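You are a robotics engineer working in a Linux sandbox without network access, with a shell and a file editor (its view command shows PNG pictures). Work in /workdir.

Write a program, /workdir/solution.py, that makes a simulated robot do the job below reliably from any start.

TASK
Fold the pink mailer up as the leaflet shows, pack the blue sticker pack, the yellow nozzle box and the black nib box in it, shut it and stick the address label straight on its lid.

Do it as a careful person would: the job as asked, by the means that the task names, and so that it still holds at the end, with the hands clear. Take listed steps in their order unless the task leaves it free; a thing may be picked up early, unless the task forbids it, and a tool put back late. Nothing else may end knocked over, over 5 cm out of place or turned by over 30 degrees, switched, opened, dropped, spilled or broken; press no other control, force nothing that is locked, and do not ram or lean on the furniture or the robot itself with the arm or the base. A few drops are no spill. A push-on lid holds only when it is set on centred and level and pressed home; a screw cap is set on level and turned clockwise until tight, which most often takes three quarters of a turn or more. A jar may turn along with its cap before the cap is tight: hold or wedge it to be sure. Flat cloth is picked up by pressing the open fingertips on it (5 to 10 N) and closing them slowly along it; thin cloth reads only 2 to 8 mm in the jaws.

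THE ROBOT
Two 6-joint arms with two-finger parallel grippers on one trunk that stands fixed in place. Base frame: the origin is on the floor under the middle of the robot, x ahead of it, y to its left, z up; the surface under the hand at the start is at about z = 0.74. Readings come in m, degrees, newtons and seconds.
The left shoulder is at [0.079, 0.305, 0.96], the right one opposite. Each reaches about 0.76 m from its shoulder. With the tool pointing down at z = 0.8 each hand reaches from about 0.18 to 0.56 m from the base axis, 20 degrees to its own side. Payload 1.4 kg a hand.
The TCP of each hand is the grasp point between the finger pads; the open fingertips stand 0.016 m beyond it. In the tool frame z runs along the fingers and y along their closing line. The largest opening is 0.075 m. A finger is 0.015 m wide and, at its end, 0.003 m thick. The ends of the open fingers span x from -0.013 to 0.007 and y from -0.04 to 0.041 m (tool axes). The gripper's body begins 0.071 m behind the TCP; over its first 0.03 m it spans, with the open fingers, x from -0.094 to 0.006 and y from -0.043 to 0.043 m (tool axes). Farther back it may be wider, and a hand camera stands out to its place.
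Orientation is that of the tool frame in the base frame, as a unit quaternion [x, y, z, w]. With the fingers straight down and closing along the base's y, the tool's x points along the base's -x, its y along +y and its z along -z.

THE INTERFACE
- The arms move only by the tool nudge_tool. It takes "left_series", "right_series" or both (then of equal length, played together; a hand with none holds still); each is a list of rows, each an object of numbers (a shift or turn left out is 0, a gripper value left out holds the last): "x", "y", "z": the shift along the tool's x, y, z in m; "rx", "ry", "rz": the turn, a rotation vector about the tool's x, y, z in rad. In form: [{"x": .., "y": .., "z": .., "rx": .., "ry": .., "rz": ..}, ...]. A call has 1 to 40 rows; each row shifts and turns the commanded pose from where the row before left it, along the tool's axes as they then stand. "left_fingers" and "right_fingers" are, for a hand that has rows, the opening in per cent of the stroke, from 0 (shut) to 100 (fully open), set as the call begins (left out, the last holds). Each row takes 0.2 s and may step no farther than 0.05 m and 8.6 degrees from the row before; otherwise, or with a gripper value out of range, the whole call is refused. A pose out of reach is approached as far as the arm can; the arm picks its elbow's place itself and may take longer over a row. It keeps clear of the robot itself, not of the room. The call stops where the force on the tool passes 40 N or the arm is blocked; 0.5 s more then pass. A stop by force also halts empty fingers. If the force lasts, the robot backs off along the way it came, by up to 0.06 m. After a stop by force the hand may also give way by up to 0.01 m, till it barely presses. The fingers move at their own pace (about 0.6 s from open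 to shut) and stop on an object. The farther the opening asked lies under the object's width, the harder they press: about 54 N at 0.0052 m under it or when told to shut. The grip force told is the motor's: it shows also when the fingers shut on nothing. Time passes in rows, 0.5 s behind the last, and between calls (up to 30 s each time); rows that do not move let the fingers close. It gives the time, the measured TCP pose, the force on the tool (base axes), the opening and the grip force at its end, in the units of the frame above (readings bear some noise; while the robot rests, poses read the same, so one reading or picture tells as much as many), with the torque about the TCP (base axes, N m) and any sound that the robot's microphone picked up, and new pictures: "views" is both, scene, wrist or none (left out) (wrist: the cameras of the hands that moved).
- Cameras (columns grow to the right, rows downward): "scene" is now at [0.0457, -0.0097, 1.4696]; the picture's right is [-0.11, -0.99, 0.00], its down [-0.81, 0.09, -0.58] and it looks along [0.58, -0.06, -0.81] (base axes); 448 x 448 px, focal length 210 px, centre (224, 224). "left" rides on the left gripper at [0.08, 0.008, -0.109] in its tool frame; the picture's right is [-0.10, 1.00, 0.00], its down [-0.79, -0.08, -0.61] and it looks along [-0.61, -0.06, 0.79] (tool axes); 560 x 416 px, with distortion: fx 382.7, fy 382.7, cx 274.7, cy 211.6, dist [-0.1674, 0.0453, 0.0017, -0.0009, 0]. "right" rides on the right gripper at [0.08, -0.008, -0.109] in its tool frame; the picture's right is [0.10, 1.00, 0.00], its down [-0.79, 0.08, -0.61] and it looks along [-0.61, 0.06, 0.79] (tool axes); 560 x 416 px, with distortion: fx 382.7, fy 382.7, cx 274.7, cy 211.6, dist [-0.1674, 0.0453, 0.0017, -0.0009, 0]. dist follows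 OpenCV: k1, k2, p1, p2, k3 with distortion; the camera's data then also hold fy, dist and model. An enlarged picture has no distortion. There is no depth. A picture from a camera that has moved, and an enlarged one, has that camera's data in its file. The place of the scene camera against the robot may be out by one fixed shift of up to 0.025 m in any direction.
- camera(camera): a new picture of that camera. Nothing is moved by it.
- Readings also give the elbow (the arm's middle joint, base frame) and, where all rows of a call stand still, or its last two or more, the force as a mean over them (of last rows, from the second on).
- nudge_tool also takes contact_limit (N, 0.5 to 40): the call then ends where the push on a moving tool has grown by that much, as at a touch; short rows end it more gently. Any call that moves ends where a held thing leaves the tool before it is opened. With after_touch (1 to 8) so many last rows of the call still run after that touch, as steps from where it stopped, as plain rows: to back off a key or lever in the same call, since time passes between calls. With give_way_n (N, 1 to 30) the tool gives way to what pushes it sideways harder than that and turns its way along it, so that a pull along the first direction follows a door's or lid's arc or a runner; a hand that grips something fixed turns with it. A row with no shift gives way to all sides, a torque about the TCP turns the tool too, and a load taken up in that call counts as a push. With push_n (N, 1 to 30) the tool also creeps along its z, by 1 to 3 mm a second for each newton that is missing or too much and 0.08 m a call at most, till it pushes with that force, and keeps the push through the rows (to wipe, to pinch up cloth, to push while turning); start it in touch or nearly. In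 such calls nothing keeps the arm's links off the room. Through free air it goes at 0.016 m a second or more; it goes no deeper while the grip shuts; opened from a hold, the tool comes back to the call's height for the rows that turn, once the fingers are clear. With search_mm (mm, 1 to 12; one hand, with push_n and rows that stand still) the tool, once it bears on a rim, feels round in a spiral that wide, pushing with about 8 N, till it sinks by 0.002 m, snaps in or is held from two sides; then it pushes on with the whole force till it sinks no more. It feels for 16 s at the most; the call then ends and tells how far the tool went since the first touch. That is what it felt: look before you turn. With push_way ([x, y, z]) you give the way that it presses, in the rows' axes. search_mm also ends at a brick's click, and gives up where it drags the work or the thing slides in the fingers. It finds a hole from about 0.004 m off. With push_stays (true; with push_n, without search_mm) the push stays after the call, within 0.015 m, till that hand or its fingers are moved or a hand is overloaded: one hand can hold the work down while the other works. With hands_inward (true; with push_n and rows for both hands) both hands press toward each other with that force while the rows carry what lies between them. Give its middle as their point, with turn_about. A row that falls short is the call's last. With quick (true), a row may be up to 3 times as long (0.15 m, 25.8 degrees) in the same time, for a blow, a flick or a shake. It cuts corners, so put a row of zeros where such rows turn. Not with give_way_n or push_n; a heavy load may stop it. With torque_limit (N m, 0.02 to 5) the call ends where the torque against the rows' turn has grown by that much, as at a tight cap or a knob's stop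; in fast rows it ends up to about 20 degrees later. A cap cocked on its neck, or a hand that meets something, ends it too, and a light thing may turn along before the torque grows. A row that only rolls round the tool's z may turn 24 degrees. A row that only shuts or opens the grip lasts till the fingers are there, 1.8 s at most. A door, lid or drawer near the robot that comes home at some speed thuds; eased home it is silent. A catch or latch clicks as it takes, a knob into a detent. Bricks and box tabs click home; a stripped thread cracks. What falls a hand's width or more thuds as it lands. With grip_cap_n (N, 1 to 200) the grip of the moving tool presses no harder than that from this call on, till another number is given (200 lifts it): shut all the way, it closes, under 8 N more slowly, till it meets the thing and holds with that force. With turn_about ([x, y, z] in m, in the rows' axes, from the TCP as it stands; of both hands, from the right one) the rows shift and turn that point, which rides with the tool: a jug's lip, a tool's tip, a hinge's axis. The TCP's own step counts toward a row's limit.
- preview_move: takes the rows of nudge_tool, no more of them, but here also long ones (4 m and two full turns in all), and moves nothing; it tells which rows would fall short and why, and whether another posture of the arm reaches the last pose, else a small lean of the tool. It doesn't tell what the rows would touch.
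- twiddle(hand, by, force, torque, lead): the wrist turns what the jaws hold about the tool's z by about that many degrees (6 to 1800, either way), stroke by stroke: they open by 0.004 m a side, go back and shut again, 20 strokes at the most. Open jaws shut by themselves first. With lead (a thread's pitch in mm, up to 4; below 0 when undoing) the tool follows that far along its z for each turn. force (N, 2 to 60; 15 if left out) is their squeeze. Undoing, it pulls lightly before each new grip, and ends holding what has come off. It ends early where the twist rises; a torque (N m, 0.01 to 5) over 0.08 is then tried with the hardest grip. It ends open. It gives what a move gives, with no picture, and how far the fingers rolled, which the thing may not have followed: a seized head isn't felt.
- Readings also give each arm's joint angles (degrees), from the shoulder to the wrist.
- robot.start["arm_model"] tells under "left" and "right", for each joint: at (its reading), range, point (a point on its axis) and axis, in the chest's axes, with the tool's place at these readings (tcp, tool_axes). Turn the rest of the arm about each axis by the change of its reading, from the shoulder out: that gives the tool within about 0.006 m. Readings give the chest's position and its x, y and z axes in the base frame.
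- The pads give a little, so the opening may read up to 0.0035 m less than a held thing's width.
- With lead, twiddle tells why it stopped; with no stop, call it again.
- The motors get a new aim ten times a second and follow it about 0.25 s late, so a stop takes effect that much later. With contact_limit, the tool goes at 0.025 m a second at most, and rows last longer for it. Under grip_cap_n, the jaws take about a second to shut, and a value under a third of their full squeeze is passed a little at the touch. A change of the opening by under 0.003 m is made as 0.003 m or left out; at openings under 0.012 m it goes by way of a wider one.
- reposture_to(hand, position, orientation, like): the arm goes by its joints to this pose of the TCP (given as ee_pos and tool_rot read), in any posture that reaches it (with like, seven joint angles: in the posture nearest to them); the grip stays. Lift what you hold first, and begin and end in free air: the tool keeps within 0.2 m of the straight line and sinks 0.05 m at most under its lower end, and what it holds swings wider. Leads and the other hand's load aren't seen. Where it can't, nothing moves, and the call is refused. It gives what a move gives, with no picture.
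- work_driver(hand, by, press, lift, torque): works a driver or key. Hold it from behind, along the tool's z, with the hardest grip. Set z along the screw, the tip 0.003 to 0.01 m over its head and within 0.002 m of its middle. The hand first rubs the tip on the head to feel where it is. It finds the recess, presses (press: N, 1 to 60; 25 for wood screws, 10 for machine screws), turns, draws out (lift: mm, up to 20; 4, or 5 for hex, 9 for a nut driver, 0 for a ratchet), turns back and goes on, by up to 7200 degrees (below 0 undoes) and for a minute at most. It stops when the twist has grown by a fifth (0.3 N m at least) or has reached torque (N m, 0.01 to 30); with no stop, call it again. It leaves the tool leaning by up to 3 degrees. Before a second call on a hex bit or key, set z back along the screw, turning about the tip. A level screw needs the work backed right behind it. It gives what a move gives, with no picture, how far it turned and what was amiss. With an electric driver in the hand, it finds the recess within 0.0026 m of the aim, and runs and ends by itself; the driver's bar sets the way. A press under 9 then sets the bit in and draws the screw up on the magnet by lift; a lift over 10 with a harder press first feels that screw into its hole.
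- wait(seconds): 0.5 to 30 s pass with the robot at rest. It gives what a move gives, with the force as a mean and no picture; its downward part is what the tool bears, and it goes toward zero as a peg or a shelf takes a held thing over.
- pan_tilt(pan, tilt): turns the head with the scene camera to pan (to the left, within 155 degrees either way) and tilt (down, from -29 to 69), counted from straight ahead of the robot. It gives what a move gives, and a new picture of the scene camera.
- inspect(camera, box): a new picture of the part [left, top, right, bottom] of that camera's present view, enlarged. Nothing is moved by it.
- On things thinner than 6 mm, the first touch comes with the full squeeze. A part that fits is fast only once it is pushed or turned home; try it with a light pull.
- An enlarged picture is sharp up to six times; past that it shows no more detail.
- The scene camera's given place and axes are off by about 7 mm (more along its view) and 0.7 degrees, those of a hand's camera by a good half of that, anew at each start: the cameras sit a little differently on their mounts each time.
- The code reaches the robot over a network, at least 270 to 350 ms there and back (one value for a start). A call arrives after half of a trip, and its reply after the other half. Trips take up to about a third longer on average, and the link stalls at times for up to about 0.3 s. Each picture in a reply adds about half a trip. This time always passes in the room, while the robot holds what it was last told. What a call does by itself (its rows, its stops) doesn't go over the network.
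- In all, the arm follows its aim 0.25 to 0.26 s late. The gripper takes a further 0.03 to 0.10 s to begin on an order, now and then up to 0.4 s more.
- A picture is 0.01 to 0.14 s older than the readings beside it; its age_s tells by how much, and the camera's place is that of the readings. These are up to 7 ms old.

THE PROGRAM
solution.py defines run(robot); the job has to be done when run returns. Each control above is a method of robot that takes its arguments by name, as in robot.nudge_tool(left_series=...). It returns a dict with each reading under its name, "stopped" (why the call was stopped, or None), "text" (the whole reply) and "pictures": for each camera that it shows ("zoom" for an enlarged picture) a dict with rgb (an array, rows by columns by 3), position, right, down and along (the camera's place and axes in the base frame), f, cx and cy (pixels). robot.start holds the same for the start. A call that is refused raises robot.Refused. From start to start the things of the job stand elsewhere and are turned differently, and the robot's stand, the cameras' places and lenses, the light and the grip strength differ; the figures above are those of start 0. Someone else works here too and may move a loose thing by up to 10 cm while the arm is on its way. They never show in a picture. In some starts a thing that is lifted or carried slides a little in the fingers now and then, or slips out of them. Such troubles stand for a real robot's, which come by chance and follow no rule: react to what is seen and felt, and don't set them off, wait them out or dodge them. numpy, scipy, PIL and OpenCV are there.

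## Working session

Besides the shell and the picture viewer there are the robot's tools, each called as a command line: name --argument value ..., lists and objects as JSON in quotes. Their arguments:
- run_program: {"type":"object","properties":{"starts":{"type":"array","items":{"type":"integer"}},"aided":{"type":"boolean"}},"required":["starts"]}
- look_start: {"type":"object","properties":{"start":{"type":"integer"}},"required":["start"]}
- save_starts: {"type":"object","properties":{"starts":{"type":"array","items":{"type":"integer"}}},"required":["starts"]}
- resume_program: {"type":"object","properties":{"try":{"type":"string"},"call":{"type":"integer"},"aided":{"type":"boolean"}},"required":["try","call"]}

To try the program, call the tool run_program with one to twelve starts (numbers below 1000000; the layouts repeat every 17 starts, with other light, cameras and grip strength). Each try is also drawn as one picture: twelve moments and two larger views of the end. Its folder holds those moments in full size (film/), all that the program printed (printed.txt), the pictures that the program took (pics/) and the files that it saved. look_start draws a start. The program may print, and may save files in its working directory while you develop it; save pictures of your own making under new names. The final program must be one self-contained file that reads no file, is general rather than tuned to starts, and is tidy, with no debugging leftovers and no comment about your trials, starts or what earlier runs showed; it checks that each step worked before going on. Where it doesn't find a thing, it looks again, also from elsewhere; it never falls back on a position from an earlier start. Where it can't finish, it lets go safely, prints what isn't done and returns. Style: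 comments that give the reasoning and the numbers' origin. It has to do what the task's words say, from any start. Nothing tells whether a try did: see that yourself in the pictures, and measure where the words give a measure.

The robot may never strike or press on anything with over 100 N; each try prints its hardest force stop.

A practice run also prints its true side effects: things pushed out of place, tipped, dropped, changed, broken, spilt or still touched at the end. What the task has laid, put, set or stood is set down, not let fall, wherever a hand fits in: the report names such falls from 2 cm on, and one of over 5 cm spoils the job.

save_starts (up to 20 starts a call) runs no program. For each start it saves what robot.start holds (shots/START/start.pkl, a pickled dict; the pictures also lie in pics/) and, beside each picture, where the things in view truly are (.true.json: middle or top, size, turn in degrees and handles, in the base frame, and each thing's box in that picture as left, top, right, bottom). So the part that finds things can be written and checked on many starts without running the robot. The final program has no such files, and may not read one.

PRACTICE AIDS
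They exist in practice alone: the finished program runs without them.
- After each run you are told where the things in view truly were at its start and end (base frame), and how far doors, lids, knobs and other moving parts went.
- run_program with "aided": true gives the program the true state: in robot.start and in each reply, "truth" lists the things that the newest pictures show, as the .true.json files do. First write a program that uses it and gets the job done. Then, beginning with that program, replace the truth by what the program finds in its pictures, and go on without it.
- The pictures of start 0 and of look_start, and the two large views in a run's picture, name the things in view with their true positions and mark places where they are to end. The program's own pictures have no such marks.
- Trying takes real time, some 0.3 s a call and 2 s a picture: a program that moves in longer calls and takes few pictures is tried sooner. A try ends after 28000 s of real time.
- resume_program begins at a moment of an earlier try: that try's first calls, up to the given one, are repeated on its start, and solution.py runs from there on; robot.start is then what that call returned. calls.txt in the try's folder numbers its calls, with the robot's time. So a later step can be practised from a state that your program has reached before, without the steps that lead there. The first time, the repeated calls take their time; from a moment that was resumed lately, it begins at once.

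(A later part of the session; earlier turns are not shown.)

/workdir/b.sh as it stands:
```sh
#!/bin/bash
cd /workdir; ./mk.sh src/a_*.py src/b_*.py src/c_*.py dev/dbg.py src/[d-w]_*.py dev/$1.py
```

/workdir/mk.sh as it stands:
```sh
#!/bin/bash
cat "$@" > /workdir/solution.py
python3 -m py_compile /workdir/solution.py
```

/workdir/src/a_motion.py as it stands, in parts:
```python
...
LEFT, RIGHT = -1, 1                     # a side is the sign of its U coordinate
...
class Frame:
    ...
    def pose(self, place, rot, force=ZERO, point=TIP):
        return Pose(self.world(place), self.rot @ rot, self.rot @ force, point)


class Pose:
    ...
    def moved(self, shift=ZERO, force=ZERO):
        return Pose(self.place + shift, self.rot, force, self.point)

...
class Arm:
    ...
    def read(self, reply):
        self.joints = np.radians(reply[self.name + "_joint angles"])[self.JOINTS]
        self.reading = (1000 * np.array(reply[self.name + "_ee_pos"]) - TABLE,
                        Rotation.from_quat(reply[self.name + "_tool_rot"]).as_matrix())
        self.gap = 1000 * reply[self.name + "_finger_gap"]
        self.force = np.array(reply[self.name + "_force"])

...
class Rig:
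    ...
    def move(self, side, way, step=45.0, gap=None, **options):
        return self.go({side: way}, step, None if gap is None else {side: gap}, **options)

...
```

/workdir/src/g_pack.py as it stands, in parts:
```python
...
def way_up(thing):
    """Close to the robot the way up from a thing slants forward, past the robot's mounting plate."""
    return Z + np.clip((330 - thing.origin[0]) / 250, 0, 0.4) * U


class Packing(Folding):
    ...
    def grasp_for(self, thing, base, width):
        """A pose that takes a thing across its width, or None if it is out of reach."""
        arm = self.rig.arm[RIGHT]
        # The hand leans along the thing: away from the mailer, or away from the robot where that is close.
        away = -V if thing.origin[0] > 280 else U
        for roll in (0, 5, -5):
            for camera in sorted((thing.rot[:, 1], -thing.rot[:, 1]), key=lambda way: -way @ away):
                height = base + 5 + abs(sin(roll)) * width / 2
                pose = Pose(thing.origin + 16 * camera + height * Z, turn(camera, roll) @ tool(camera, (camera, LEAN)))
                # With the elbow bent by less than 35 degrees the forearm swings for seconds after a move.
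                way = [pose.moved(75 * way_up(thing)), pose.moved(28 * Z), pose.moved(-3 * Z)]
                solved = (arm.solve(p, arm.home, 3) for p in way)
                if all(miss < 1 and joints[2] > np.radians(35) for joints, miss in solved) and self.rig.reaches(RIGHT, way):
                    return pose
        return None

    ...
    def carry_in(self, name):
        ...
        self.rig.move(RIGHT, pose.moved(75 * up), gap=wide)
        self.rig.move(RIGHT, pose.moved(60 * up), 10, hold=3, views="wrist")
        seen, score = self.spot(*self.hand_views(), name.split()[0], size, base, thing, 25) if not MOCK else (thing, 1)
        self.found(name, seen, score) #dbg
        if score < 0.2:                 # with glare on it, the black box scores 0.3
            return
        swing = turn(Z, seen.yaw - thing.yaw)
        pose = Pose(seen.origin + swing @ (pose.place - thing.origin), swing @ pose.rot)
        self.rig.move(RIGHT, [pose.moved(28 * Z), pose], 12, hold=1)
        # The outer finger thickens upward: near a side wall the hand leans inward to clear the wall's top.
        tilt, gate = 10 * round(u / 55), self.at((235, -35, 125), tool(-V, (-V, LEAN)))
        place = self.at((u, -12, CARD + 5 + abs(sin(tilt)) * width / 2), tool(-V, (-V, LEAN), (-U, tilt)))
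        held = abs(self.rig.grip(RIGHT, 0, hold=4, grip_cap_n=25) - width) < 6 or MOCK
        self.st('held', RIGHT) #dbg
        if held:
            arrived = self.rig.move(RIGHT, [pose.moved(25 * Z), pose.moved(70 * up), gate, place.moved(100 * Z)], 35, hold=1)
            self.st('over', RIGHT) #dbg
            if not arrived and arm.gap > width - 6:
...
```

run_program --starts '[27,35]' --aided true

```text
start 27: the program ran to its end; ended at 780 s after 326 calls; force stops 0; side effects: none; picture: runs/067_start27/film.png
truly, at the start (base frame, m): pink mailer middle [0.387, 0.051, 0.741], turned -78.0 degrees; blue sticker pack middle [0.405, -0.391, 0.756], turned 125.0 degrees; pink mailer inside top [0.391, 0.052, 0.743], turned -78.0 degrees; yellow nozzle box middle [0.336, -0.441, 0.756], turned 125.0 degrees; black nib box middle [0.474, -0.342, 0.756], turned 125.0 degrees; address label middle [0.456, 0.353, 0.815], turned -124.0 degrees; pink mailer left inner wall middle [0.343, 0.263, 0.741], turned to 0.0 degrees (shut 90.0, open 0.0); label feeder middle [0.487, 0.332, 0.777], turned -124.0 degrees; pink mailer left wall top middle [0.351, 0.225, 0.741], turned to 0.0 degrees (shut 90.0, open 0.0); pink mailer left outer wall middle [0.358, 0.187, 0.741], turned to 0.0 degrees (shut 90.0, open 0.0); order goods board middle [0.405, -0.391, 0.744], turned 125.0 degrees; pink mailer left front ear middle [0.264, 0.157, 0.741], turned to -0.0 degrees (shut 90.0, open 0.0); pink mailer left back ear middle [0.457, 0.197, 0.741], turned to 0.0 degrees (shut 90.0, open 0.0); pink mailer left lid wing middle [0.556, 0.208, 0.741], turned to 0.0 degrees (shut 90.0, open 0.0); pink mailer front wall middle [0.29, 0.031, 0.741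], turned to 0.0 degrees (shut 90.0, open 0.0); pink mailer back wall middle [0.484, 0.071, 0.741], turned to -0.0 degrees (shut 90.0, open 0.0)
truly, at the end (base frame, m): address label middle [0.405, -0.017, 0.812], turned -92.0 degrees; order goods board middle [0.406, -0.393, 0.744], turned 125.0 degrees; label feeder middle [0.487, 0.332, 0.777], turned -124.0 degrees
truly, parts that move: pink mailer left inner wall turns from 90 (shut) to 0 (open) degrees: 0 at the start, 0 to 120.5 on the way, 90.7 at the end; pink mailer left wall top turns from 90 (shut) to 0 (open) degrees: 0 at the start, 0 to 89.9 on the way, 88.6 at the end; pink mailer left outer wall turns from 90 (shut) to 0 (open) degrees: 0 at the start, -0.1 to 90.4 on the way, 89.6 at the end; pink mailer left front ear turns from 90 (shut) to 0 (open) degrees: -0 at the start, -2.9 to 172 on the way, 89.6 at the end; pink mailer left back ear turns from 90 (shut) to 0 (open) degrees: 0 at the start, 0 to 172 on the way, 89.6 at the end; pink mailer left lid wing turns from 90 (shut) to 0 (open) degrees: 0 at the start, 0 to 172 on the way, 94.5 at the end; pink mailer front wall turns from 90 (shut) to 0 (open) degrees: 0 at the start, 0 to 136 on the way, 89.3 at the end; pink mailer back wall turns from 90 (shut) to 0 (open) degrees: -0 at the start, -0.1 to 91.1 on the way, 90.6 at the end

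start 35: the program ran to its end; ended at 794 s after 346 calls; force stops 0; side effects: none; picture: runs/067_start35/film.png
truly, at the start (base frame, m): pink mailer middle [0.328, 0.081, 0.741], turned -114.0 degrees; blue sticker pack middle [0.301, -0.329, 0.756], turned -112.0 degrees; pink mailer inside top [0.331, 0.08, 0.743], turned -114.0 degrees; yellow nozzle box middle [0.38, -0.361, 0.756], turned -112.0 degrees; black nib box middle [0.222, -0.297, 0.756], turned -112.0 degrees; address label middle [0.408, 0.443, 0.815], turned -78.0 degrees; order goods board middle [0.301, -0.329, 0.744], turned -112.0 degrees; pink mailer right inner wall middle [0.24, -0.116, 0.741], turned to 0.0 degrees (shut 90.0, open 0.0); pink mailer right back ear middle [0.365, -0.076, 0.741], turned to 0.0 degrees (shut 90.0, open 0.0); pink mailer right wall top middle [0.255, -0.081, 0.741], turned to 0.0 degrees (shut 90.0, open 0.0); pink mailer right lid wing middle [0.46, -0.108, 0.741], turned to 0.0 degrees (shut 90.0, open 0.0); pink mailer front wall middle [0.237, 0.122, 0.741], turned to 0.0 degrees (shut 90.0, open 0.0); pink mailer right outer wall middle [0.271, -0.046, 0.741], turned to 0.0 degrees (shut 90.0, open 0.0); pink mailer right front ear middle [0.185, 0.004, 0.741], turned to -0.0 degrees (shut 90.0, open 0.0); pink mailer left front ear middle [0.29, 0.239, 0.741], turned to -0.0 degrees (shut 90.0, open 0.0); pink mailer left outer wall middle [0.384, 0.208, 0.741], turned to 0.0 degrees (shut 90.0, open 0.0)
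truly, at the end (base frame, m): address label middle [0.419, -0.015, 0.812], turned -94.0 degrees; label feeder middle [0.445, 0.451, 0.777], turned -78.0 degrees; order goods board middle [0.301, -0.329, 0.744], turned -112.0 degrees
truly, parts that move: pink mailer right inner wall turns from 90 (shut) to 0 (open) degrees: 0 at the start, -0.1 to 111.8 on the way, 89.8 at the end; pink mailer right back ear turns from 90 (shut) to 0 (open) degrees: 0 at the start, 0 to 172 on the way, 89.6 at the end; pink mailer right wall top turns from 90 (shut) to 0 (open) degrees: 0 at the start, 0 to 98.3 on the way, 89.5 at the end; pink mailer right lid wing turns from 90 (shut) to 0 (open) degrees: 0 at the start, 0 to 172 on the way, 94 at the end; pink mailer front wall turns from 90 (shut) to 0 (open) degrees: 0 at the start, 0 to 136.9 on the way, 89.3 at the end; pink mailer right outer wall turns from 90 (shut) to 0 (open) degrees: 0 at the start, 0 to 90.4 on the way, 89.6 at the end; pink mailer right front ear turns from 90 (shut) to 0 (open) degrees: -0 at the start, -4.3 to 172 on the way, 89.6 at the end; pink mailer left front ear turns from 90 (shut) to 0 (open) degrees: -0 at the start, -4.3 to 172 on the way, 89.6 at the end
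```

```bash
cd /workdir; grep -E '^==|FAILED|!!|seen|Error|station' runs/067_start27/log.txt | cut -c1-150; sed -n '/== shut the lid/,$p' runs/067_start27/log.txt;  sed -n '/== lock/,/== pack/p;/== shut the lid/,$p' runs/067_start35/log.txt; grep '!!' runs/067_start35/log.txt
```

```text
== find the things: call 20 t=26
station (array([ 220., -596.]), array([1028.,  664.])) [374. -40.   0.] 0
    seen [379. -34.] y4.6 moved [-6.  5.] share 0.87
    seen [376. -37.] y2.8 moved [-3.  2.] share 0.89
== lay the blank out: call 36 t=73
    seen [374. -37.] y2.8 moved [ 0. -3.] share 0.89 front:10
    seen [374. -38.] y2.9 moved [ 0. -0.] share 0.82 front:80
== fold the front wall: call 57 t=140
    seen [377. -38.] y2.6 moved [0. 3.] share 0.81 front earL:93
== fold the left front ear: call 66 t=166
    seen [382. -35.] y2.3 moved [-2.  5.] share 0.84 front earR:96
== fold the right front ear: call 75 t=191
    seen [382. -35.] y2.2 moved [0. 0.] share 0.82 back earL:95
== fold the left back ear: call 92 t=235
    seen [382. -35.] y2.3 moved [-0.  0.] share 0.83 back earR:93
== fold the right back ear: call 109 t=278
    seen [382. -38.] y2.2 moved [3. 0.] share 0.76 outerL:35 innerL:23 !innerL:23/7
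== raise the left side: call 126 t=324
    seen [383. -39.] y2.3 moved [1. 0.] share 0.77 outerR:34 innerR:26
== raise the right side: call 143 t=371
  !! 168 stopped in row 1 (left hand): the held thing left the tool; the commanded pose is now the measured one
  !! 181 heard: click, click
  !! 197 heard: click, click
    seen [416.   5.] y0.4 moved [-5.  6.] share 0.65
== lock the side walls: call 205 t=498
    seen [416.   5.] y0.4 moved [ 0. -0.] share 0.63
    seen [416.   5.] y0.3 moved [0. 0.] share 0.65
    seen [416.   5.] y0.4 moved [-0.  0.] share 0.62
== pack the goods: call 244 t=580
    seen [416.   5.] y0.3 moved [-0. -0.] share 0.64 wingR:96
== fold the right wing: call 257 t=608
    seen [417.   4.] y0.5 moved [1. 1.] share 0.68 wingL:98
== fold the left wing: call 270 t=636
    seen [416.   3.] y-0.2 moved [ 1. -1.] share 0.72 tuck:43
== fold the tuck: call 280 t=665
    seen [411.  -0.] y-0.4 moved [ 3. -3.] share 0.73 lid:91 tuck:94
== shut the lid: call 293 t=705
    seen [410.   0.] y-1.6 moved [-1. -1.] share 0.74 lid:91
== stick the label on: call 326 t=779
== see that the lid has stayed shut: call 326 t=779
== shut the lid: call 293 t=705
    [295] addr [464. 356.] -33 s0.63 err [-0.8  0.9] -0.9
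    [296] addr [460. 357.] -34 s0.79 err [-1.6  3.9] 0.1
   soft [ 19.2 -22.   87.3] -21.882917236212553 86.8298245314679 0.2 [-2.1 -0.2  0.3] 30.1
   hard [ 19.2 -22.   87.3] 0.2 [-1.3  0.1  0.2] 29.9
[307]peeled l(-350,29,174.6)F(-0,2,-1)g0  |0,-2 y-1 t0
    address label [-358.   52.  147.] -20.6 60
    [308] addr [480. 360.] -29 s0.14 
[311]laid l(36,-19,89.9)F(3,1,4)g0 
    address label [14.3  9.8 85. ] -1.6 2
[314]held l(35,-19,89.9)F(1,0,3)g0 r(83,45,71.8)F(-1,-1,11)g0 
    address label [14.3  9.8 85. ] -1.6 2
[317]open l(35,-61,87.0)F(3,2,0)g16 r(83,45,71.9)F(0,-0,11)g0 
    address label [13.4  2.8 72. ] -1.6 2
[319]left r(83,45,71.9)F(1,-1,11)g0 
    address label [13.4  2.8 72. ] -1.6 2
[323]stuck r(19,-35,142.2)F(0,-0,-1)g0 
    address label [13.4  2.8 72. ] -1.6 2
[326]look 
    seen [410.   0.] y-1.6 moved [-1. -1.] share 0.74 lid:91
    [326] addr [413. -14.] -2 s0.71 err [0.1 1.6] -0.3
== stick the label on: call 326 t=779
== see that the lid has stayed shut: call 326 t=779
== lock the side walls: call 196 t=473
    [196] blue [386. -82.] -89 s0.00 
    [198] blue [ 308. -330.] 69 s0.98 err [0.2 0.1] -0.1
    [201] blue [ 300. -330.] 69 s0.71 err [6.8 2.6] -0.1
[203]held r(346,-126,13.7)F(-0,-0,-1)g52 bW=89 |1,-2 y-1 t0
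[204]over r(-52,-10,113.7)F(5,-6,-1)g52  |1,-2 y-1 t0
[205]down r(-52,-13,15.6)F(3,-2,9)g52  |1,-2 y-1 t0
[209]look  |1,-2 y-0 t0
    seen [416.   2.] y0.1 moved [ 0. -0.] share 0.69
    [209] blue [424.  55.] 0 s0.81 err [ 1.2 -0.4] 0.8
    [209] yell [386. -83.] -90 s0.00 
    [211] yell [ 388. -361.] 69 s0.84 err [-0.5  0.6] -0.1
    [214] yell [ 380. -359.] 69 s0.77 err [6.8 1.2] -0.1
[216]held r(376,-42,12.5)F(1,-1,1)g46  |1,-2 y-0 t0
[217]over r(6,-13,107.7)F(2,-3,-0)g46  |1,-2 y-0 t0
[218]down r(5,-12,9.7)F(3,-5,8)g46  |1,-2 y-0 t0
[222]look  |1,-1 y-0 t0
    seen [416.   3.] y0.2 moved [-0. -0.] share 0.71
    [222] yell [424.  -2.] 0 s0.93 err [ 0.3 -1.4] -0.3
    [222] blac [434.  60.] -24 s0.31 err [411.  -43.4] -87.3
    [224] blac [ 228. -298.] 70 s0.72 err [-0.1 -0.3] -1.1
    [229] blac [ 218. -306.] 69 s0.33 err [6.7 9.8] -0.1
  !! 230 right short: row 3 (row 3: the arm would meet the robot's body; short by 0.003 m and 0.0 degrees)
[231]held r(320,-195,54.1)F(-0,0,1)g0 fW=89 |1,-1 y-0 t0
[237]look  |1,-2 y-0 t0
    seen [416.   3.] y0.2 moved [-0.  0.] share 0.69
    [237] blac [434.  60.] -18 s0.31 err [404.3 -86.3] 86.7
    [239] blac [ 228. -298.] 70 s0.72 err [-0.1 -0.3] -1.1
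[247]ontop r(300,-184,24.5)F(-1,2,13)g23  |1,-2 y-0 t0
[248]drawn r(301,-159,24.7)F(-1,-5,6)g24  |1,-2 y-0 t0
[251]look  |2,-2 y-0 t0
    seen [416.   3.] y0.2 moved [-0. -0.] share 0.70
    [251] blac [434.  60.] -18 s0.32 err [399.5 -69.4] 83.6
    [253] blac [ 247. -298.] 66 s0.82 err [-0.3 -1.2] -0.1
    [256] blac [ 238. -306.] 67 s0.34 err [5.3 8.8] -1.1
[258]held r(322,-186,13.7)F(0,-0,0)g39  |2,-2 y-0 t0
[259]over r(59,-15,111.2)F(5,-4,1)g39  |2,-2 y-0 t0
[260]down r(59,-11,13.5)F(1,-2,8)g39  |2,-2 y-0 t0
[264]look  |2,-2 y-0 t0
    seen [417.   3.] y0.3 moved [-0.  1.] share 0.72
    [264] blac [433. -56.] 0 s0.79 err [-0.3 -0.5] 0.6
== pack the goods: call 264 t=594
== shut the lid: call 313 t=720
    [315] addr [402. 442.] 13 s0.74 err [-1.4  0.8] -0.1
    [316] addr [402. 446.] 13 s0.77 err [2.7 0.8] -0.1
   soft [  0.4 -23.1  85.9] -21.882917236212553 86.8298245314679 0.4 [ 0.9 -1.5  0.8] 7.4
   hard [  0.6 -23.2  85.8] 0.4 [ 1.7 -0.1  0.5] 7.2
[327]peeled l(-441,-42,173.0)F(0,0,-1)g0  |1,-2 y0 t0
    address label [-443.9  -28.2  149. ] 15.1 59
    [328] addr [418. 466.] 4 s0.08 
[331]laid l(18,-19,87.1)F(-1,0,2)g0 
    address label [13.7 10.3 85. ] 0.1 1
[334]held l(19,-19,85.9)F(-1,-0,1)g0 r(82,44,71.8)F(-0,1,12)g0 
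    address label [14.7 10.4 84. ] -0.9 2
[337]open l(19,-61,84.2)F(2,1,-1)g16 r(83,44,71.7)F(-0,-5,11)g0 
    address label [14.   4.3 72. ] -0.9 2
[339]left r(82,44,71.8)F(1,-3,11)g0 
    address label [14.   4.3 72. ] -0.9 2
[343]stuck r(17,-34,139.6)F(0,1,-2)g0 
    address label [14.1  3.3 72. ] -0.9 2
[346]look 
    seen [417.   0.] y-2.2 moved [ 0. -1.] share 0.77 lid:91
    [346] addr [421. -13.] -3 s0.72 err [0.8 0.5] 0.0
== stick the label on: call 346 t=794
== see that the lid has stayed shut: call 346 t=794
  !! 169 heard: click, click
  !! 182 stopped in row 3 (right hand): the held thing left the tool; the commanded pose is now the measured one
  !! 185 heard: click, click
  !! 230 right short: row 3 (row 3: the arm would meet the robot's body; short by 0.003 m and 0.0 degrees)
```

View /workdir/runs/067_start27/film.png

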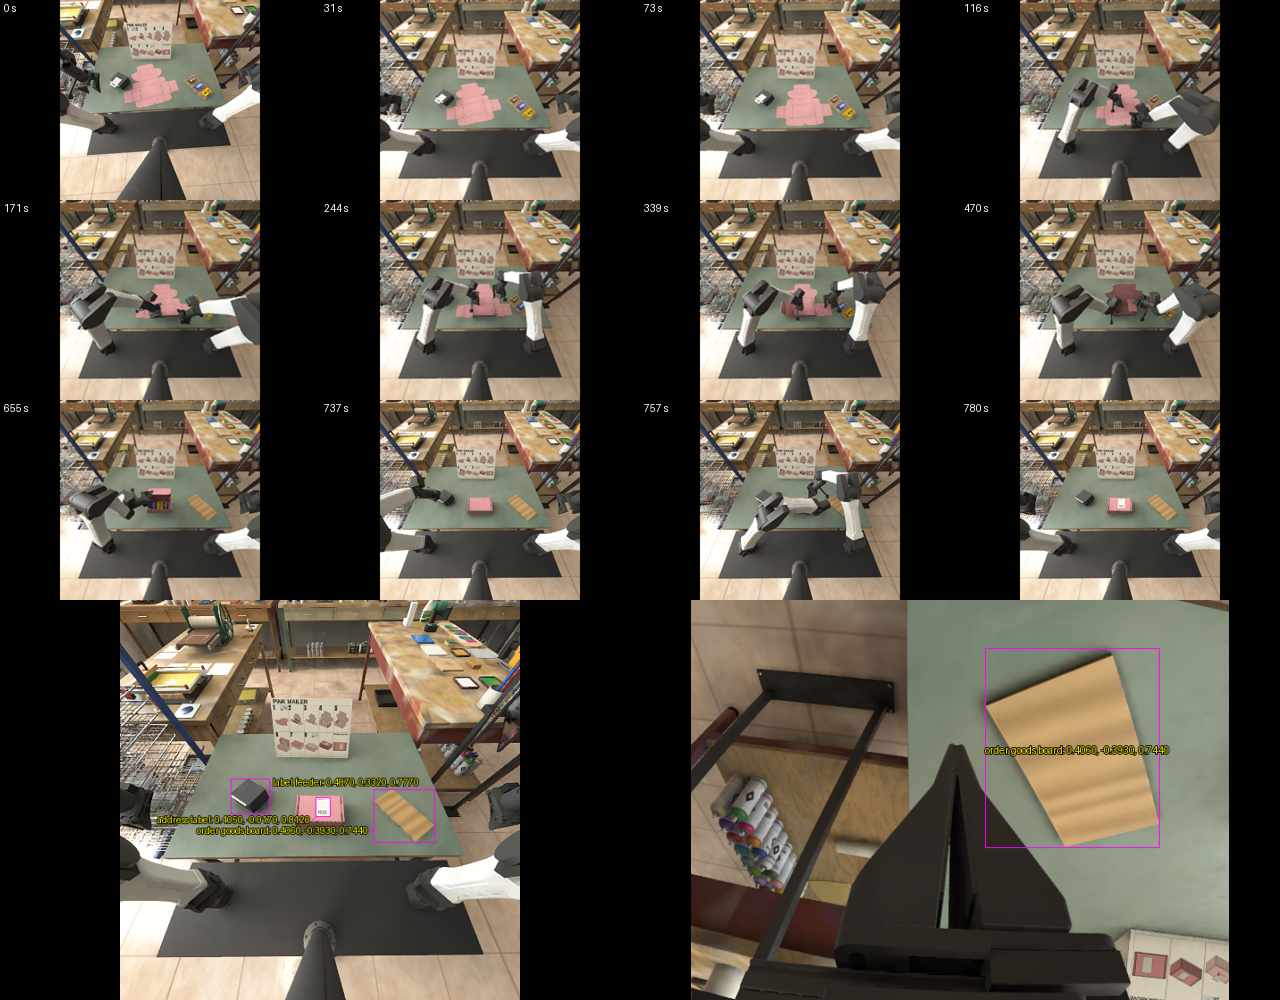

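```bash
cd /workdir && python3 - <<'E'
def sub(f,a,b):
    s=open(f).read(); assert s.count(a)==1,(f,a,s.count(a)); open(f,'w').write(s.replace(a,b))
f='src/g_pack.py'
sub(f,'''                # With the elbow bent by less than 35 degrees the forearm swings for seconds after a move.
                way = [pose.moved(75 * way_up(thing)), pose.moved(28 * Z), pose.moved(-3 * Z)]
''','''                # The hand's own camera may yet move the aim by some 12 mm, toward the robot's body too.
                way = [pose.moved(75 * way_up(thing)), pose.moved(28 * Z), pose.moved(-3 * Z), pose.moved(-12 * U)]
                # With the elbow bent by less than 35 degrees the forearm swings for seconds after a move.
''')
sub(f,'''        self.rig.move(RIGHT, [pose.moved(28 * Z), pose], 12, hold=1)
''','''        if not self.rig.move(RIGHT, [pose.moved(28 * Z), pose], 12, hold=1):
            return self.rig.move(RIGHT, arm.aim.moved(60 * up))
''')
E
./b.sh x5; cat > dev/sum.sh <<'E'
#!/bin/bash
# short summary of dev runs
for d in runs/$1*; do echo "#### $d"; awk '/^== /{sub(/^== /,"");sub(/: call /,"@");printf "%s; ",$0; n=1; next} /FAILED|!!|Error|station|longer|^cal/{printf "\n%s\n",substr($0,1,140); next} /seen/{o=""; for(i=1;i<=NF;i++) if($i~/:/) o=o" "$i; match($0,/moved \[[^]]*\]/); m=substr($0,RSTART+6,RLENGTH-6); gsub(/[. ]+/," ",m); match($0,/share [0-9.]*/); printf "{%s %s%s}",m,substr($0,RSTART+7,3),o}' $d/log.txt | sed 's/fold the //g; s/ t=[0-9]*//g' | grep -v '^$'; echo; tail -12 $d/log.txt | grep -E 'address label|addr ' | tail -2; done
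E
chmod +x dev/sum.sh
```

```text
(no output)
```

run_program --starts '[23,21]' --aided true

```text
start 23: the program ran to its end; ended at 590 s after 236 calls; force stops 1, the hardest at 40 N; side effects: mo box right back ear is still touched; mo box left inner is still touched; picture: runs/068_start23/film.png
truly, at the start (base frame, m): pink mailer middle [0.387, -0.163, 0.741], turned -116.0 degrees; blue sticker pack middle [0.4, -0.515, 0.756], turned 98.0 degrees; pink mailer inside top [0.391, -0.165, 0.743], turned -116.0 degrees; yellow nozzle box middle [0.316, -0.528, 0.756], turned 98.0 degrees; black nib box middle [0.484, -0.503, 0.756], turned 98.0 degrees; address label middle [0.352, 0.213, 0.815], turned -103.0 degrees; pink mailer right inner wall middle [0.293, -0.358, 0.741], turned to 0.0 degrees (shut 90.0, open 0.0); pink mailer right wall top middle [0.309, -0.323, 0.741], turned to 0.0 degrees (shut 90.0, open 0.0); pink mailer right outer wall middle [0.326, -0.288, 0.741], turned to 0.0 degrees (shut 90.0, open 0.0); pink mailer left front ear middle [0.355, -0.004, 0.741], turned to -0.0 degrees (shut 90.0, open 0.0); pink mailer right back ear middle [0.419, -0.322, 0.741], turned to 0.0 degrees (shut 90.0, open 0.0); pink mailer front wall middle [0.298, -0.12, 0.741], turned to 0.0 degrees (shut 90.0, open 0.0); pink mailer right front ear middle [0.242, -0.236, 0.741], turned to -0.0 degrees (shut 90.0, open 0.0); order goods board middle [0.4, -0.515, 0.744], turned 98.0 degrees; pink mailer left outer wall middle [0.448, -0.038, 0.741], turned to 0.0 degrees (shut 90.0, open 0.0); pink mailer right lid wing middle [0.513, -0.356, 0.741], turned to 0.0 degrees (shut 90.0, open 0.0)
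truly, at the end (base frame, m): pink mailer middle [0.392, -0.17, 0.741], turned -87.0 degrees; blue sticker pack middle [0.4, -0.515, 0.756], turned 98.0 degrees; pink mailer inside top [0.396, -0.17, 0.743], turned -87.0 degrees; yellow nozzle box middle [0.316, -0.528, 0.756], turned 98.0 degrees; black nib box middle [0.484, -0.503, 0.756], turned 98.0 degrees; pink mailer left outer wall middle [0.387, -0.066, 0.777], turned to 89.6 degrees (shut 90.0, open 0.0); pink mailer left inner wall middle [0.387, -0.077, 0.78], turned to 104.7 degrees (shut 90.0, open 0.0); pink mailer left back ear middle [0.425, -0.068, 0.778], turned to 89.5 degrees (shut 90.0, open 0.0); pink mailer right back ear middle [0.434, -0.267, 0.778], turned to 91.2 degrees (shut 90.0, open 0.0); pink mailer left wall top middle [0.387, -0.069, 0.814], turned to 68.8 degrees (shut 90.0, open 0.0); pink mailer right outer wall middle [0.398, -0.303, 0.761], turned to 33.9 degrees (shut 90.0, open 0.0); pink mailer right front ear middle [0.357, -0.27, 0.779], turned to 93.6 degrees (shut 90.0, open 0.0); pink mailer left front ear middle [0.347, -0.072, 0.779], turned to 89.5 degrees (shut 90.0, open 0.0); pink mailer right wall top middle [0.4, -0.334, 0.784], turned to 10.1 degrees (shut 90.0, open 0.0); pink mailer right inner wall middle [0.401, -0.351, 0.818], turned to 22.2 degrees (shut 90.0, open 0.0); pink mailer right lid wing middle [0.472, -0.285, 0.875], turned to 0.1 degrees (shut 90.0, open 0.0)
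truly, parts that move: pink mailer right inner wall turns from 90 (shut) to 0 (open) degrees: 0 at the start, -0.1 to 49.5 on the way, 22.2 at the end; pink mailer right wall top turns from 90 (shut) to 0 (open) degrees: 0 at the start, 0 to 25.4 on the way, 10.1 at the end; pink mailer right outer wall turns from 90 (shut) to 0 (open) degrees: 0 at the start, 0 to 79.3 on the way, 33.9 at the end; pink mailer left front ear turns from 90 (shut) to 0 (open) degrees: -0 at the start, -7.4 to 172 on the way, 89.5 at the end; pink mailer right back ear turns from 90 (shut) to 0 (open) degrees: 0 at the start, 0 to 172 on the way, 91.2 at the end; pink mailer front wall turns from 90 (shut) to 0 (open) degrees: 0 at the start, 0 to 138.6 on the way, 81.5 at the end; pink mailer right front ear turns from 90 (shut) to 0 (open) degrees: -0 at the start, -7.4 to 172 on the way, 93.6 at the end; pink mailer left outer wall turns from 90 (shut) to 0 (open) degrees: 0 at the start, 0 to 90.4 on the way, 89.6 at the end

start 21: the program ran to its end; ended at 783 s after 328 calls; force stops 2, the hardest at 43 N; side effects: none; picture: runs/068_start21/film.png
truly, at the start (base frame, m): pink mailer middle [0.465, 0.008, 0.741], turned -58.0 degrees; blue sticker pack middle [0.513, -0.386, 0.756], turned 16.0 degrees; pink mailer inside top [0.469, 0.01, 0.743], turned -58.0 degrees; yellow nozzle box middle [0.489, -0.305, 0.756], turned 16.0 degrees; black nib box middle [0.537, -0.468, 0.756], turned 16.0 degrees; address label middle [0.535, 0.368, 0.815], turned -86.0 degrees; pink mailer left inner wall middle [0.35, 0.191, 0.741], turned to 0.0 degrees (shut 90.0, open 0.0); label feeder middle [0.573, 0.371, 0.777], turned -86.0 degrees; pink mailer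 left wall top middle [0.371, 0.159, 0.741], turned to 0.0 degrees (shut 90.0, open 0.0); pink mailer left outer wall middle [0.391, 0.126, 0.741], turned to 0.0 degrees (shut 90.0, open 0.0); pink mailer left back ear middle [0.48, 0.17, 0.741], turned to 0.0 degrees (shut 90.0, open 0.0); order goods board middle [0.513, -0.386, 0.744], turned 16.0 degrees; pink mailer left lid wing middle [0.57, 0.214, 0.741], turned to 0.0 degrees (shut 90.0, open 0.0); pink mailer left front ear middle [0.314, 0.065, 0.741], turned to -0.0 degrees (shut 90.0, open 0.0)
truly, at the end (base frame, m): address label middle [0.425, -0.023, 0.812], turned -91.0 degrees; order goods board middle [0.513, -0.386, 0.744], turned 16.0 degrees; label feeder middle [0.573, 0.371, 0.777], turned -86.0 degrees
truly, parts that move: pink mailer left inner wall turns from 90 (shut) to 0 (open) degrees: 0 at the start, 0 to 112.8 on the way, 90.2 at the end; pink mailer left wall top turns from 90 (shut) to 0 (open) degrees: 0 at the start, 0 to 90.4 on the way, 89 at the end; pink mailer left outer wall turns from 90 (shut) to 0 (open) degrees: 0 at the start, 0 to 90.3 on the way, 89.6 at the end; pink mailer left back ear turns from 90 (shut) to 0 (open) degrees: 0 at the start, 0 to 172 on the way, 89.6 at the end; pink mailer left lid wing turns from 90 (shut) to 0 (open) degrees: 0 at the start, 0 to 172 on the way, 94.4 at the end; pink mailer left front ear turns from 90 (shut) to 0 (open) degrees: -0 at the start, -6.3 to 172 on the way, 89.6 at the end; pink mailer right front ear turns from 90 (shut) to 0 (open) degrees: -0 at the start, -6.3 to 172 on the way, 89.6 at the end; pink mailer right outer wall turns from 90 (shut) to 0 (open) degrees: 0 at the start, 0 to 90.4 on the way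, 89.6 at the end
```

```bash
cd /workdir; dev/sum.sh 068; sed -n '/== raise the right/,$p' runs/068_start23/log.txt | cut -c1-170
```

```text
#### runs/068_start21
cal [1.8 0.9 2.4 2.1 1.  1.2 1.2 0.6 1.7 0.7 1.6 0.5] 
find the things@20; 
station (array([ 308., -588.]), array([1112.,  660.])) [390.   2.   0.] 0
longer -0.2 -1.5
{[18 -5 ] .78}
longer -0.3 -1.5
{[ 4 -2 ] .77}lay the blank out@36; {[1 1 ] .78 front:11}{[1 0 ] .83 front:82}front wall@57; {[1 2 ] .87 earL:96}left front ear@66; {[1 1 ] .81 earR:95}right front ear@75; {[-1 1 ] .77 earL:100}left back ear@92; {[0 0 ] .81 earR:95}right back ear@109; {[ 0 -0 ] .73 outerL:42 innerL:22}raise the left side@126; {[-1 -0 ] .69 outerR:35 innerR:26}raise the right side@143; 
  !! 167 stopped in row 3 (left hand): the held thing left the tool; the commanded pose is now the measured one
  !! 170 stopped in row 6 (left hand): the force on the tool passed its limit at 43 N 
  !! 172 stopped in row 8 (left hand): the force on the tool passed its limit at 40 N 
  !! 177 heard: click, click
  !! 191 stopped in row 3 (right hand): the held thing left the tool; the commanded pose is now the measured one
  !! 197 heard: click, click
{[-0 14 ] .67}lock the side walls@207; {[-0 0 ] .67}{[0 0 ] .65}{[0 0 ] .65}pack the goods@246; {[-4 2 ] .66 wingR:99}right wing@259; {[2 2 ] .66 wingL:95}left wing@272; {[ 1 -0 ] .70 tuck:44}tuck@282; {[ 5 -5 ] .85 lid:92 tuck:94}shut the lid@295; {[ 0 -0 ] .82 lid:91}stick the label on@328; see that the lid has stayed shut@328; 

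    address label [14.6  2.3 72. ] 0.8 2
    [328] addr [422. -20.] -1 s0.74 err [-1.6  1.6] 0.8
#### runs/068_start23
cal [1.2 2.1 1.5 1.4 0.9 0.9 0.6 1.9 3.2 0.7 1.6] 
find the things@20; 
station (array([ 176., -752.]), array([944., 496.])) [ 366. -172.    0.] 4
longer -1.2 1.2
{[-1 1 ] .89}lay the blank out@28; {[ 0 -3 ] .88 front:12}{[0 0 ] .83 front:81}front wall@49; {[2 4 ] .84 earL:101}left front ear@58; {[-1 5 ] .83 earR:96}right front ear@67; 
  !! 74 stopped in row 6 (left hand): the force on the tool passed its limit at 40 N 
{[-1 2 ] .83 earL:9}{[-0 0 ] .81 earL:12}{[-1 0 ] .81 earL:95}left back ear@119; {[0 0 ] .78 earR:91}right back ear@136; {[0 0 ] .77 outerL:40 innerL:18}raise the left side@153; {[0 0 ] .72 outerR:36 innerR:28}raise the right side@170; 
  !! 194 stopped in row 3 (left hand): the held thing left the tool; the commanded pose is now the measured one
  !! 209 stopped in row 3 (left hand): the held thing left the tool; the commanded pose is now the measured one
  !! 210 stopped in row 3 (left hand): the held thing left the tool; the commanded pose is now the measured one
  !! 218 stopped in row 3 (left hand): the held thing left the tool; the commanded pose is now the measured one
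FAILED the tabs of the left wall do not lock

== raise the right side: call 170 t=450
[173]earheld r(99,103,42.2)F(1,-0,2)g2 Rbe=90 |-2,-1 y1 t0
[174]swung r(98,75,57.4)F(1,-1,11)g2  |-2,-0 y1 t0
[176]earheld l(-99,75,53.9)F(3,3,2)g2 Lbe=90 |-2,-0 y1 t0
[179]swung l(-101,51,54.3)F(5,4,1)g2 Lbe=88 |16,17 y1 t8
[181]earheld r(102,54,56.6)F(1,-1,2)g2 Lo=40 Rbe=92 Ro=35 |6,10 y3 t0
[184]swung r(99,30,44.1)F(1,4,0)g2 bW=84 |4,7 y4 t2
[185]held r(100,21,38.4)F(1,-1,9)g2  |4,0 y4 t0
[186]ready l(-227,22,68.0)F(-1,1,3)g44 r(100,21,38.3)F(0,-0,9)g2  |4,0 y4 t0
[187]up l(-101,21,110.3)F(-4,-2,1)g44 r(100,21,38.3)F(1,-1,8)g2 Lo=82 |4,0 y4 t0
[188]75 l(-71,20,82.8)F(1,2,4)g44 r(100,21,38.3)F(1,1,8)g2 Lbe=92 Li=42 Lo=90 Lt=42 |4,-1 y4 t0
[189]120 l(-80,21,56.4)F(-1,-1,6)g44 r(100,21,38.3)F(0,-1,8)g2 Lfe=89 Li=67 Lo=88 Lt=74 |4,-1 y4 t0
[190]14 l(-103,23,41.6)F(-3,-1,3)g30 r(100,21,38.3)F(0,-0,8)g2 Li=74 |5,-1 y4 t0
[191]0 l(-103,26,33.0)F(-3,-1,3)g25 r(100,21,38.3)F(1,-0,8)g2 Lbe=90 Li=91 Lt=71 |5,-1 y4 t0
[192]squeezed l(-102,27,33.0)F(-6,0,7)g9 r(102,21,38.5)F(1,-4,10)g2 Li=112 Lo=90 Lt=68 |6,1 y3 t0
[193]eased l(-99,25,30.9)F(6,2,-2)g15 r(102,21,38.4)F(-0,-3,8)g2 Li=109 Lt=66 Rbe=94 |7,-1 y4 t0
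  !! 194 stopped in row 3 (left hand): the held thing left the tool; the commanded pose is now the measured one
[196]light l(-102,27,29.2)F(-2,-1,3)g8 r(101,21,37.7)F(-0,0,10)g2 Li=113 Rbe=92 |3,3 y3 t0
[197]palm l(-98,-39,80.2)F(-1,-6,24)g8 r(101,21,37.6)F(1,1,7)g2 Lt=68 |3,3 y3 t0
[198]open l(-97,-40,78.7)F(-2,-2,23)g14 r(101,21,37.5)F(-0,-0,9)g2 Li=109 Lt=70 |4,2 y3 t0
[199]palm l(-98,-40,78.9)F(-3,-3,22)g9 r(101,21,37.5)F(0,-0,10)g2  |4,2 y3 t0
[200]open l(-97,-39,78.7)F(-2,-3,23)g14 r(101,21,37.5)F(0,-1,8)g2  |4,2 y3 t0
[201]palm l(-98,-40,78.8)F(-2,-2,23)g9 r(101,21,37.3)F(-1,0,10)g2 Li=110 |4,2 y3 t0
[202]open l(-97,-39,78.7)F(-0,-3,22)g14 r(101,21,37.3)F(1,0,9)g2 Li=109 |4,2 y3 t0
[204]squeezed l(-103,25,30.1)F(-7,-0,4)g8 r(101,21,37.3)F(1,-1,10)g2 Li=112 |4,3 y2 t1
[205]eased l(-100,24,28.2)F(-3,-2,0)g15 r(102,21,37.7)F(-0,2,8)g2 Li=109 Lt=65 |4,3 y3 t0
[206]light l(-101,24,26.6)F(1,1,-1)g8 r(102,21,37.5)F(-1,0,10)g2 Li=113 Lt=67 |4,3 y2 t0
[207]palm l(-98,-42,79.0)F(-2,-4,26)g8 r(102,21,37.4)F(0,2,8)g2  |4,3 y2 t0
[208]open l(-96,-41,78.3)F(-1,-5,26)g15 r(102,21,37.4)F(0,1,7)g2 Li=100 Lt=73 |4,3 y2 t0
  !! 209 stopped in row 3 (left hand): the held thing left the tool; the commanded pose is now the measured one
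  !! 210 stopped in row 3 (left hand): the held thing left the tool; the commanded pose is now the measured one
[211]palm l(-99,-40,77.7)F(2,0,22)g8 r(103,25,39.7)F(0,-2,4)g2 Li=111 Lt=69 |5,6 y2 t0
[212]open l(-97,-39,78.1)F(-1,-1,23)g14 r(103,24,39.4)F(0,-1,1)g2 Li=108 |5,6 y1 t0
[213]palm l(-97,-40,78.5)F(-1,-1,23)g9 r(104,24,39.2)F(0,-1,1)g2 Li=110 |5,6 y1 t0
[214]open l(-96,-38,78.6)F(-3,-3,24)g14 r(104,24,39.1)F(1,0,1)g2  |5,6 y1 t0
[216]squeezed l(-100,26,29.8)F(-6,-1,3)g8 r(104,24,39.1)F(2,-0,1)g2  |6,6 y1 t1
[217]eased l(-100,24,28.5)F(4,1,-1)g15 r(102,24,39.2)F(0,-1,2)g2 Lt=66 |5,4 y2 t0
  !! 218 stopped in row 3 (left hand): the held thing left the tool; the commanded pose is now the measured one
[219]light l(-100,24,26.3)F(0,1,-0)g9 r(103,24,39.4)F(-1,0,0)g2 Li=114 |4,5 y2 t0
[220]palm l(-98,-42,78.6)F(-0,-3,24)g9 r(103,24,39.3)F(-1,0,1)g2 Li=108 Lt=72 |4,4 y2 t0
[221]open l(-97,-41,78.8)F(-2,-3,25)g13 r(103,24,39.3)F(0,-0,1)g2 Li=106 Lt=70 |4,5 y2 t0
[222]palm l(-97,-41,79.0)F(-3,-2,25)g10 r(103,24,39.3)F(-1,-1,1)g2 Lfe=91 Li=110 |5,5 y2 t0
[223]open l(-97,-40,78.4)F(-0,-1,24)g14 r(103,24,39.4)F(-1,-2,1)g2 Li=104 Lt=71 |5,5 y2 t0
[224]palm l(-97,-40,78.8)F(-3,-3,24)g9 r(103,24,39.3)F(0,-1,-0)g2 Li=110 |5,5 y2 t0
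[225]open l(-97,-40,78.5)F(-0,-3,24)g14 r(103,24,39.3)F(1,-1,-0)g2 Li=104 |5,5 y2 t0
[227]squeezed l(-101,26,31.0)F(-5,-1,3)g8 r(103,24,39.4)F(1,-0,1)g2 Li=112 Lt=68 |6,6 y1 t1
[228]eased l(-100,25,29.5)F(6,2,-3)g15 r(102,24,39.6)F(-0,-0,2)g2 Li=110 Lt=65 |4,4 y3 t0
[229]light l(-102,26,27.0)F(6,1,0)g10 r(103,24,39.5)F(0,-0,1)g2 Li=113 |4,4 y2 t0
[230]palm l(-98,-41,78.8)F(-3,-5,26)g8 r(103,24,39.4)F(1,-0,-0)g2 Li=110 Lt=71 |5,4 y2 t0
[231]open l(-97,-41,78.3)F(-1,-3,25)g14 r(103,24,39.4)F(0,-1,1)g2 Li=104 |5,4 y2 t0
[232]palm l(-97,-41,79.1)F(-1,-3,23)g10 r(103,24,39.4)F(1,-0,2)g2 Li=110 Lt=69 |5,4 y2 t0
[233]open l(-96,-40,78.9)F(-3,-5,24)g14 r(103,24,39.5)F(1,-0,1)g2 Li=104 Lt=71 |5,5 y2 t0
[234]palm l(-98,-41,78.4)F(-1,-1,25)g9 r(103,24,39.4)F(0,0,1)g2 Li=110 |5,5 y2 t0
[235]open l(-96,-40,78.7)F(-2,-4,24)g14 r(103,24,39.5)F(0,-0,1)g2  |5,5 y2 t0
FAILED the tabs of the left wall do not lock
```

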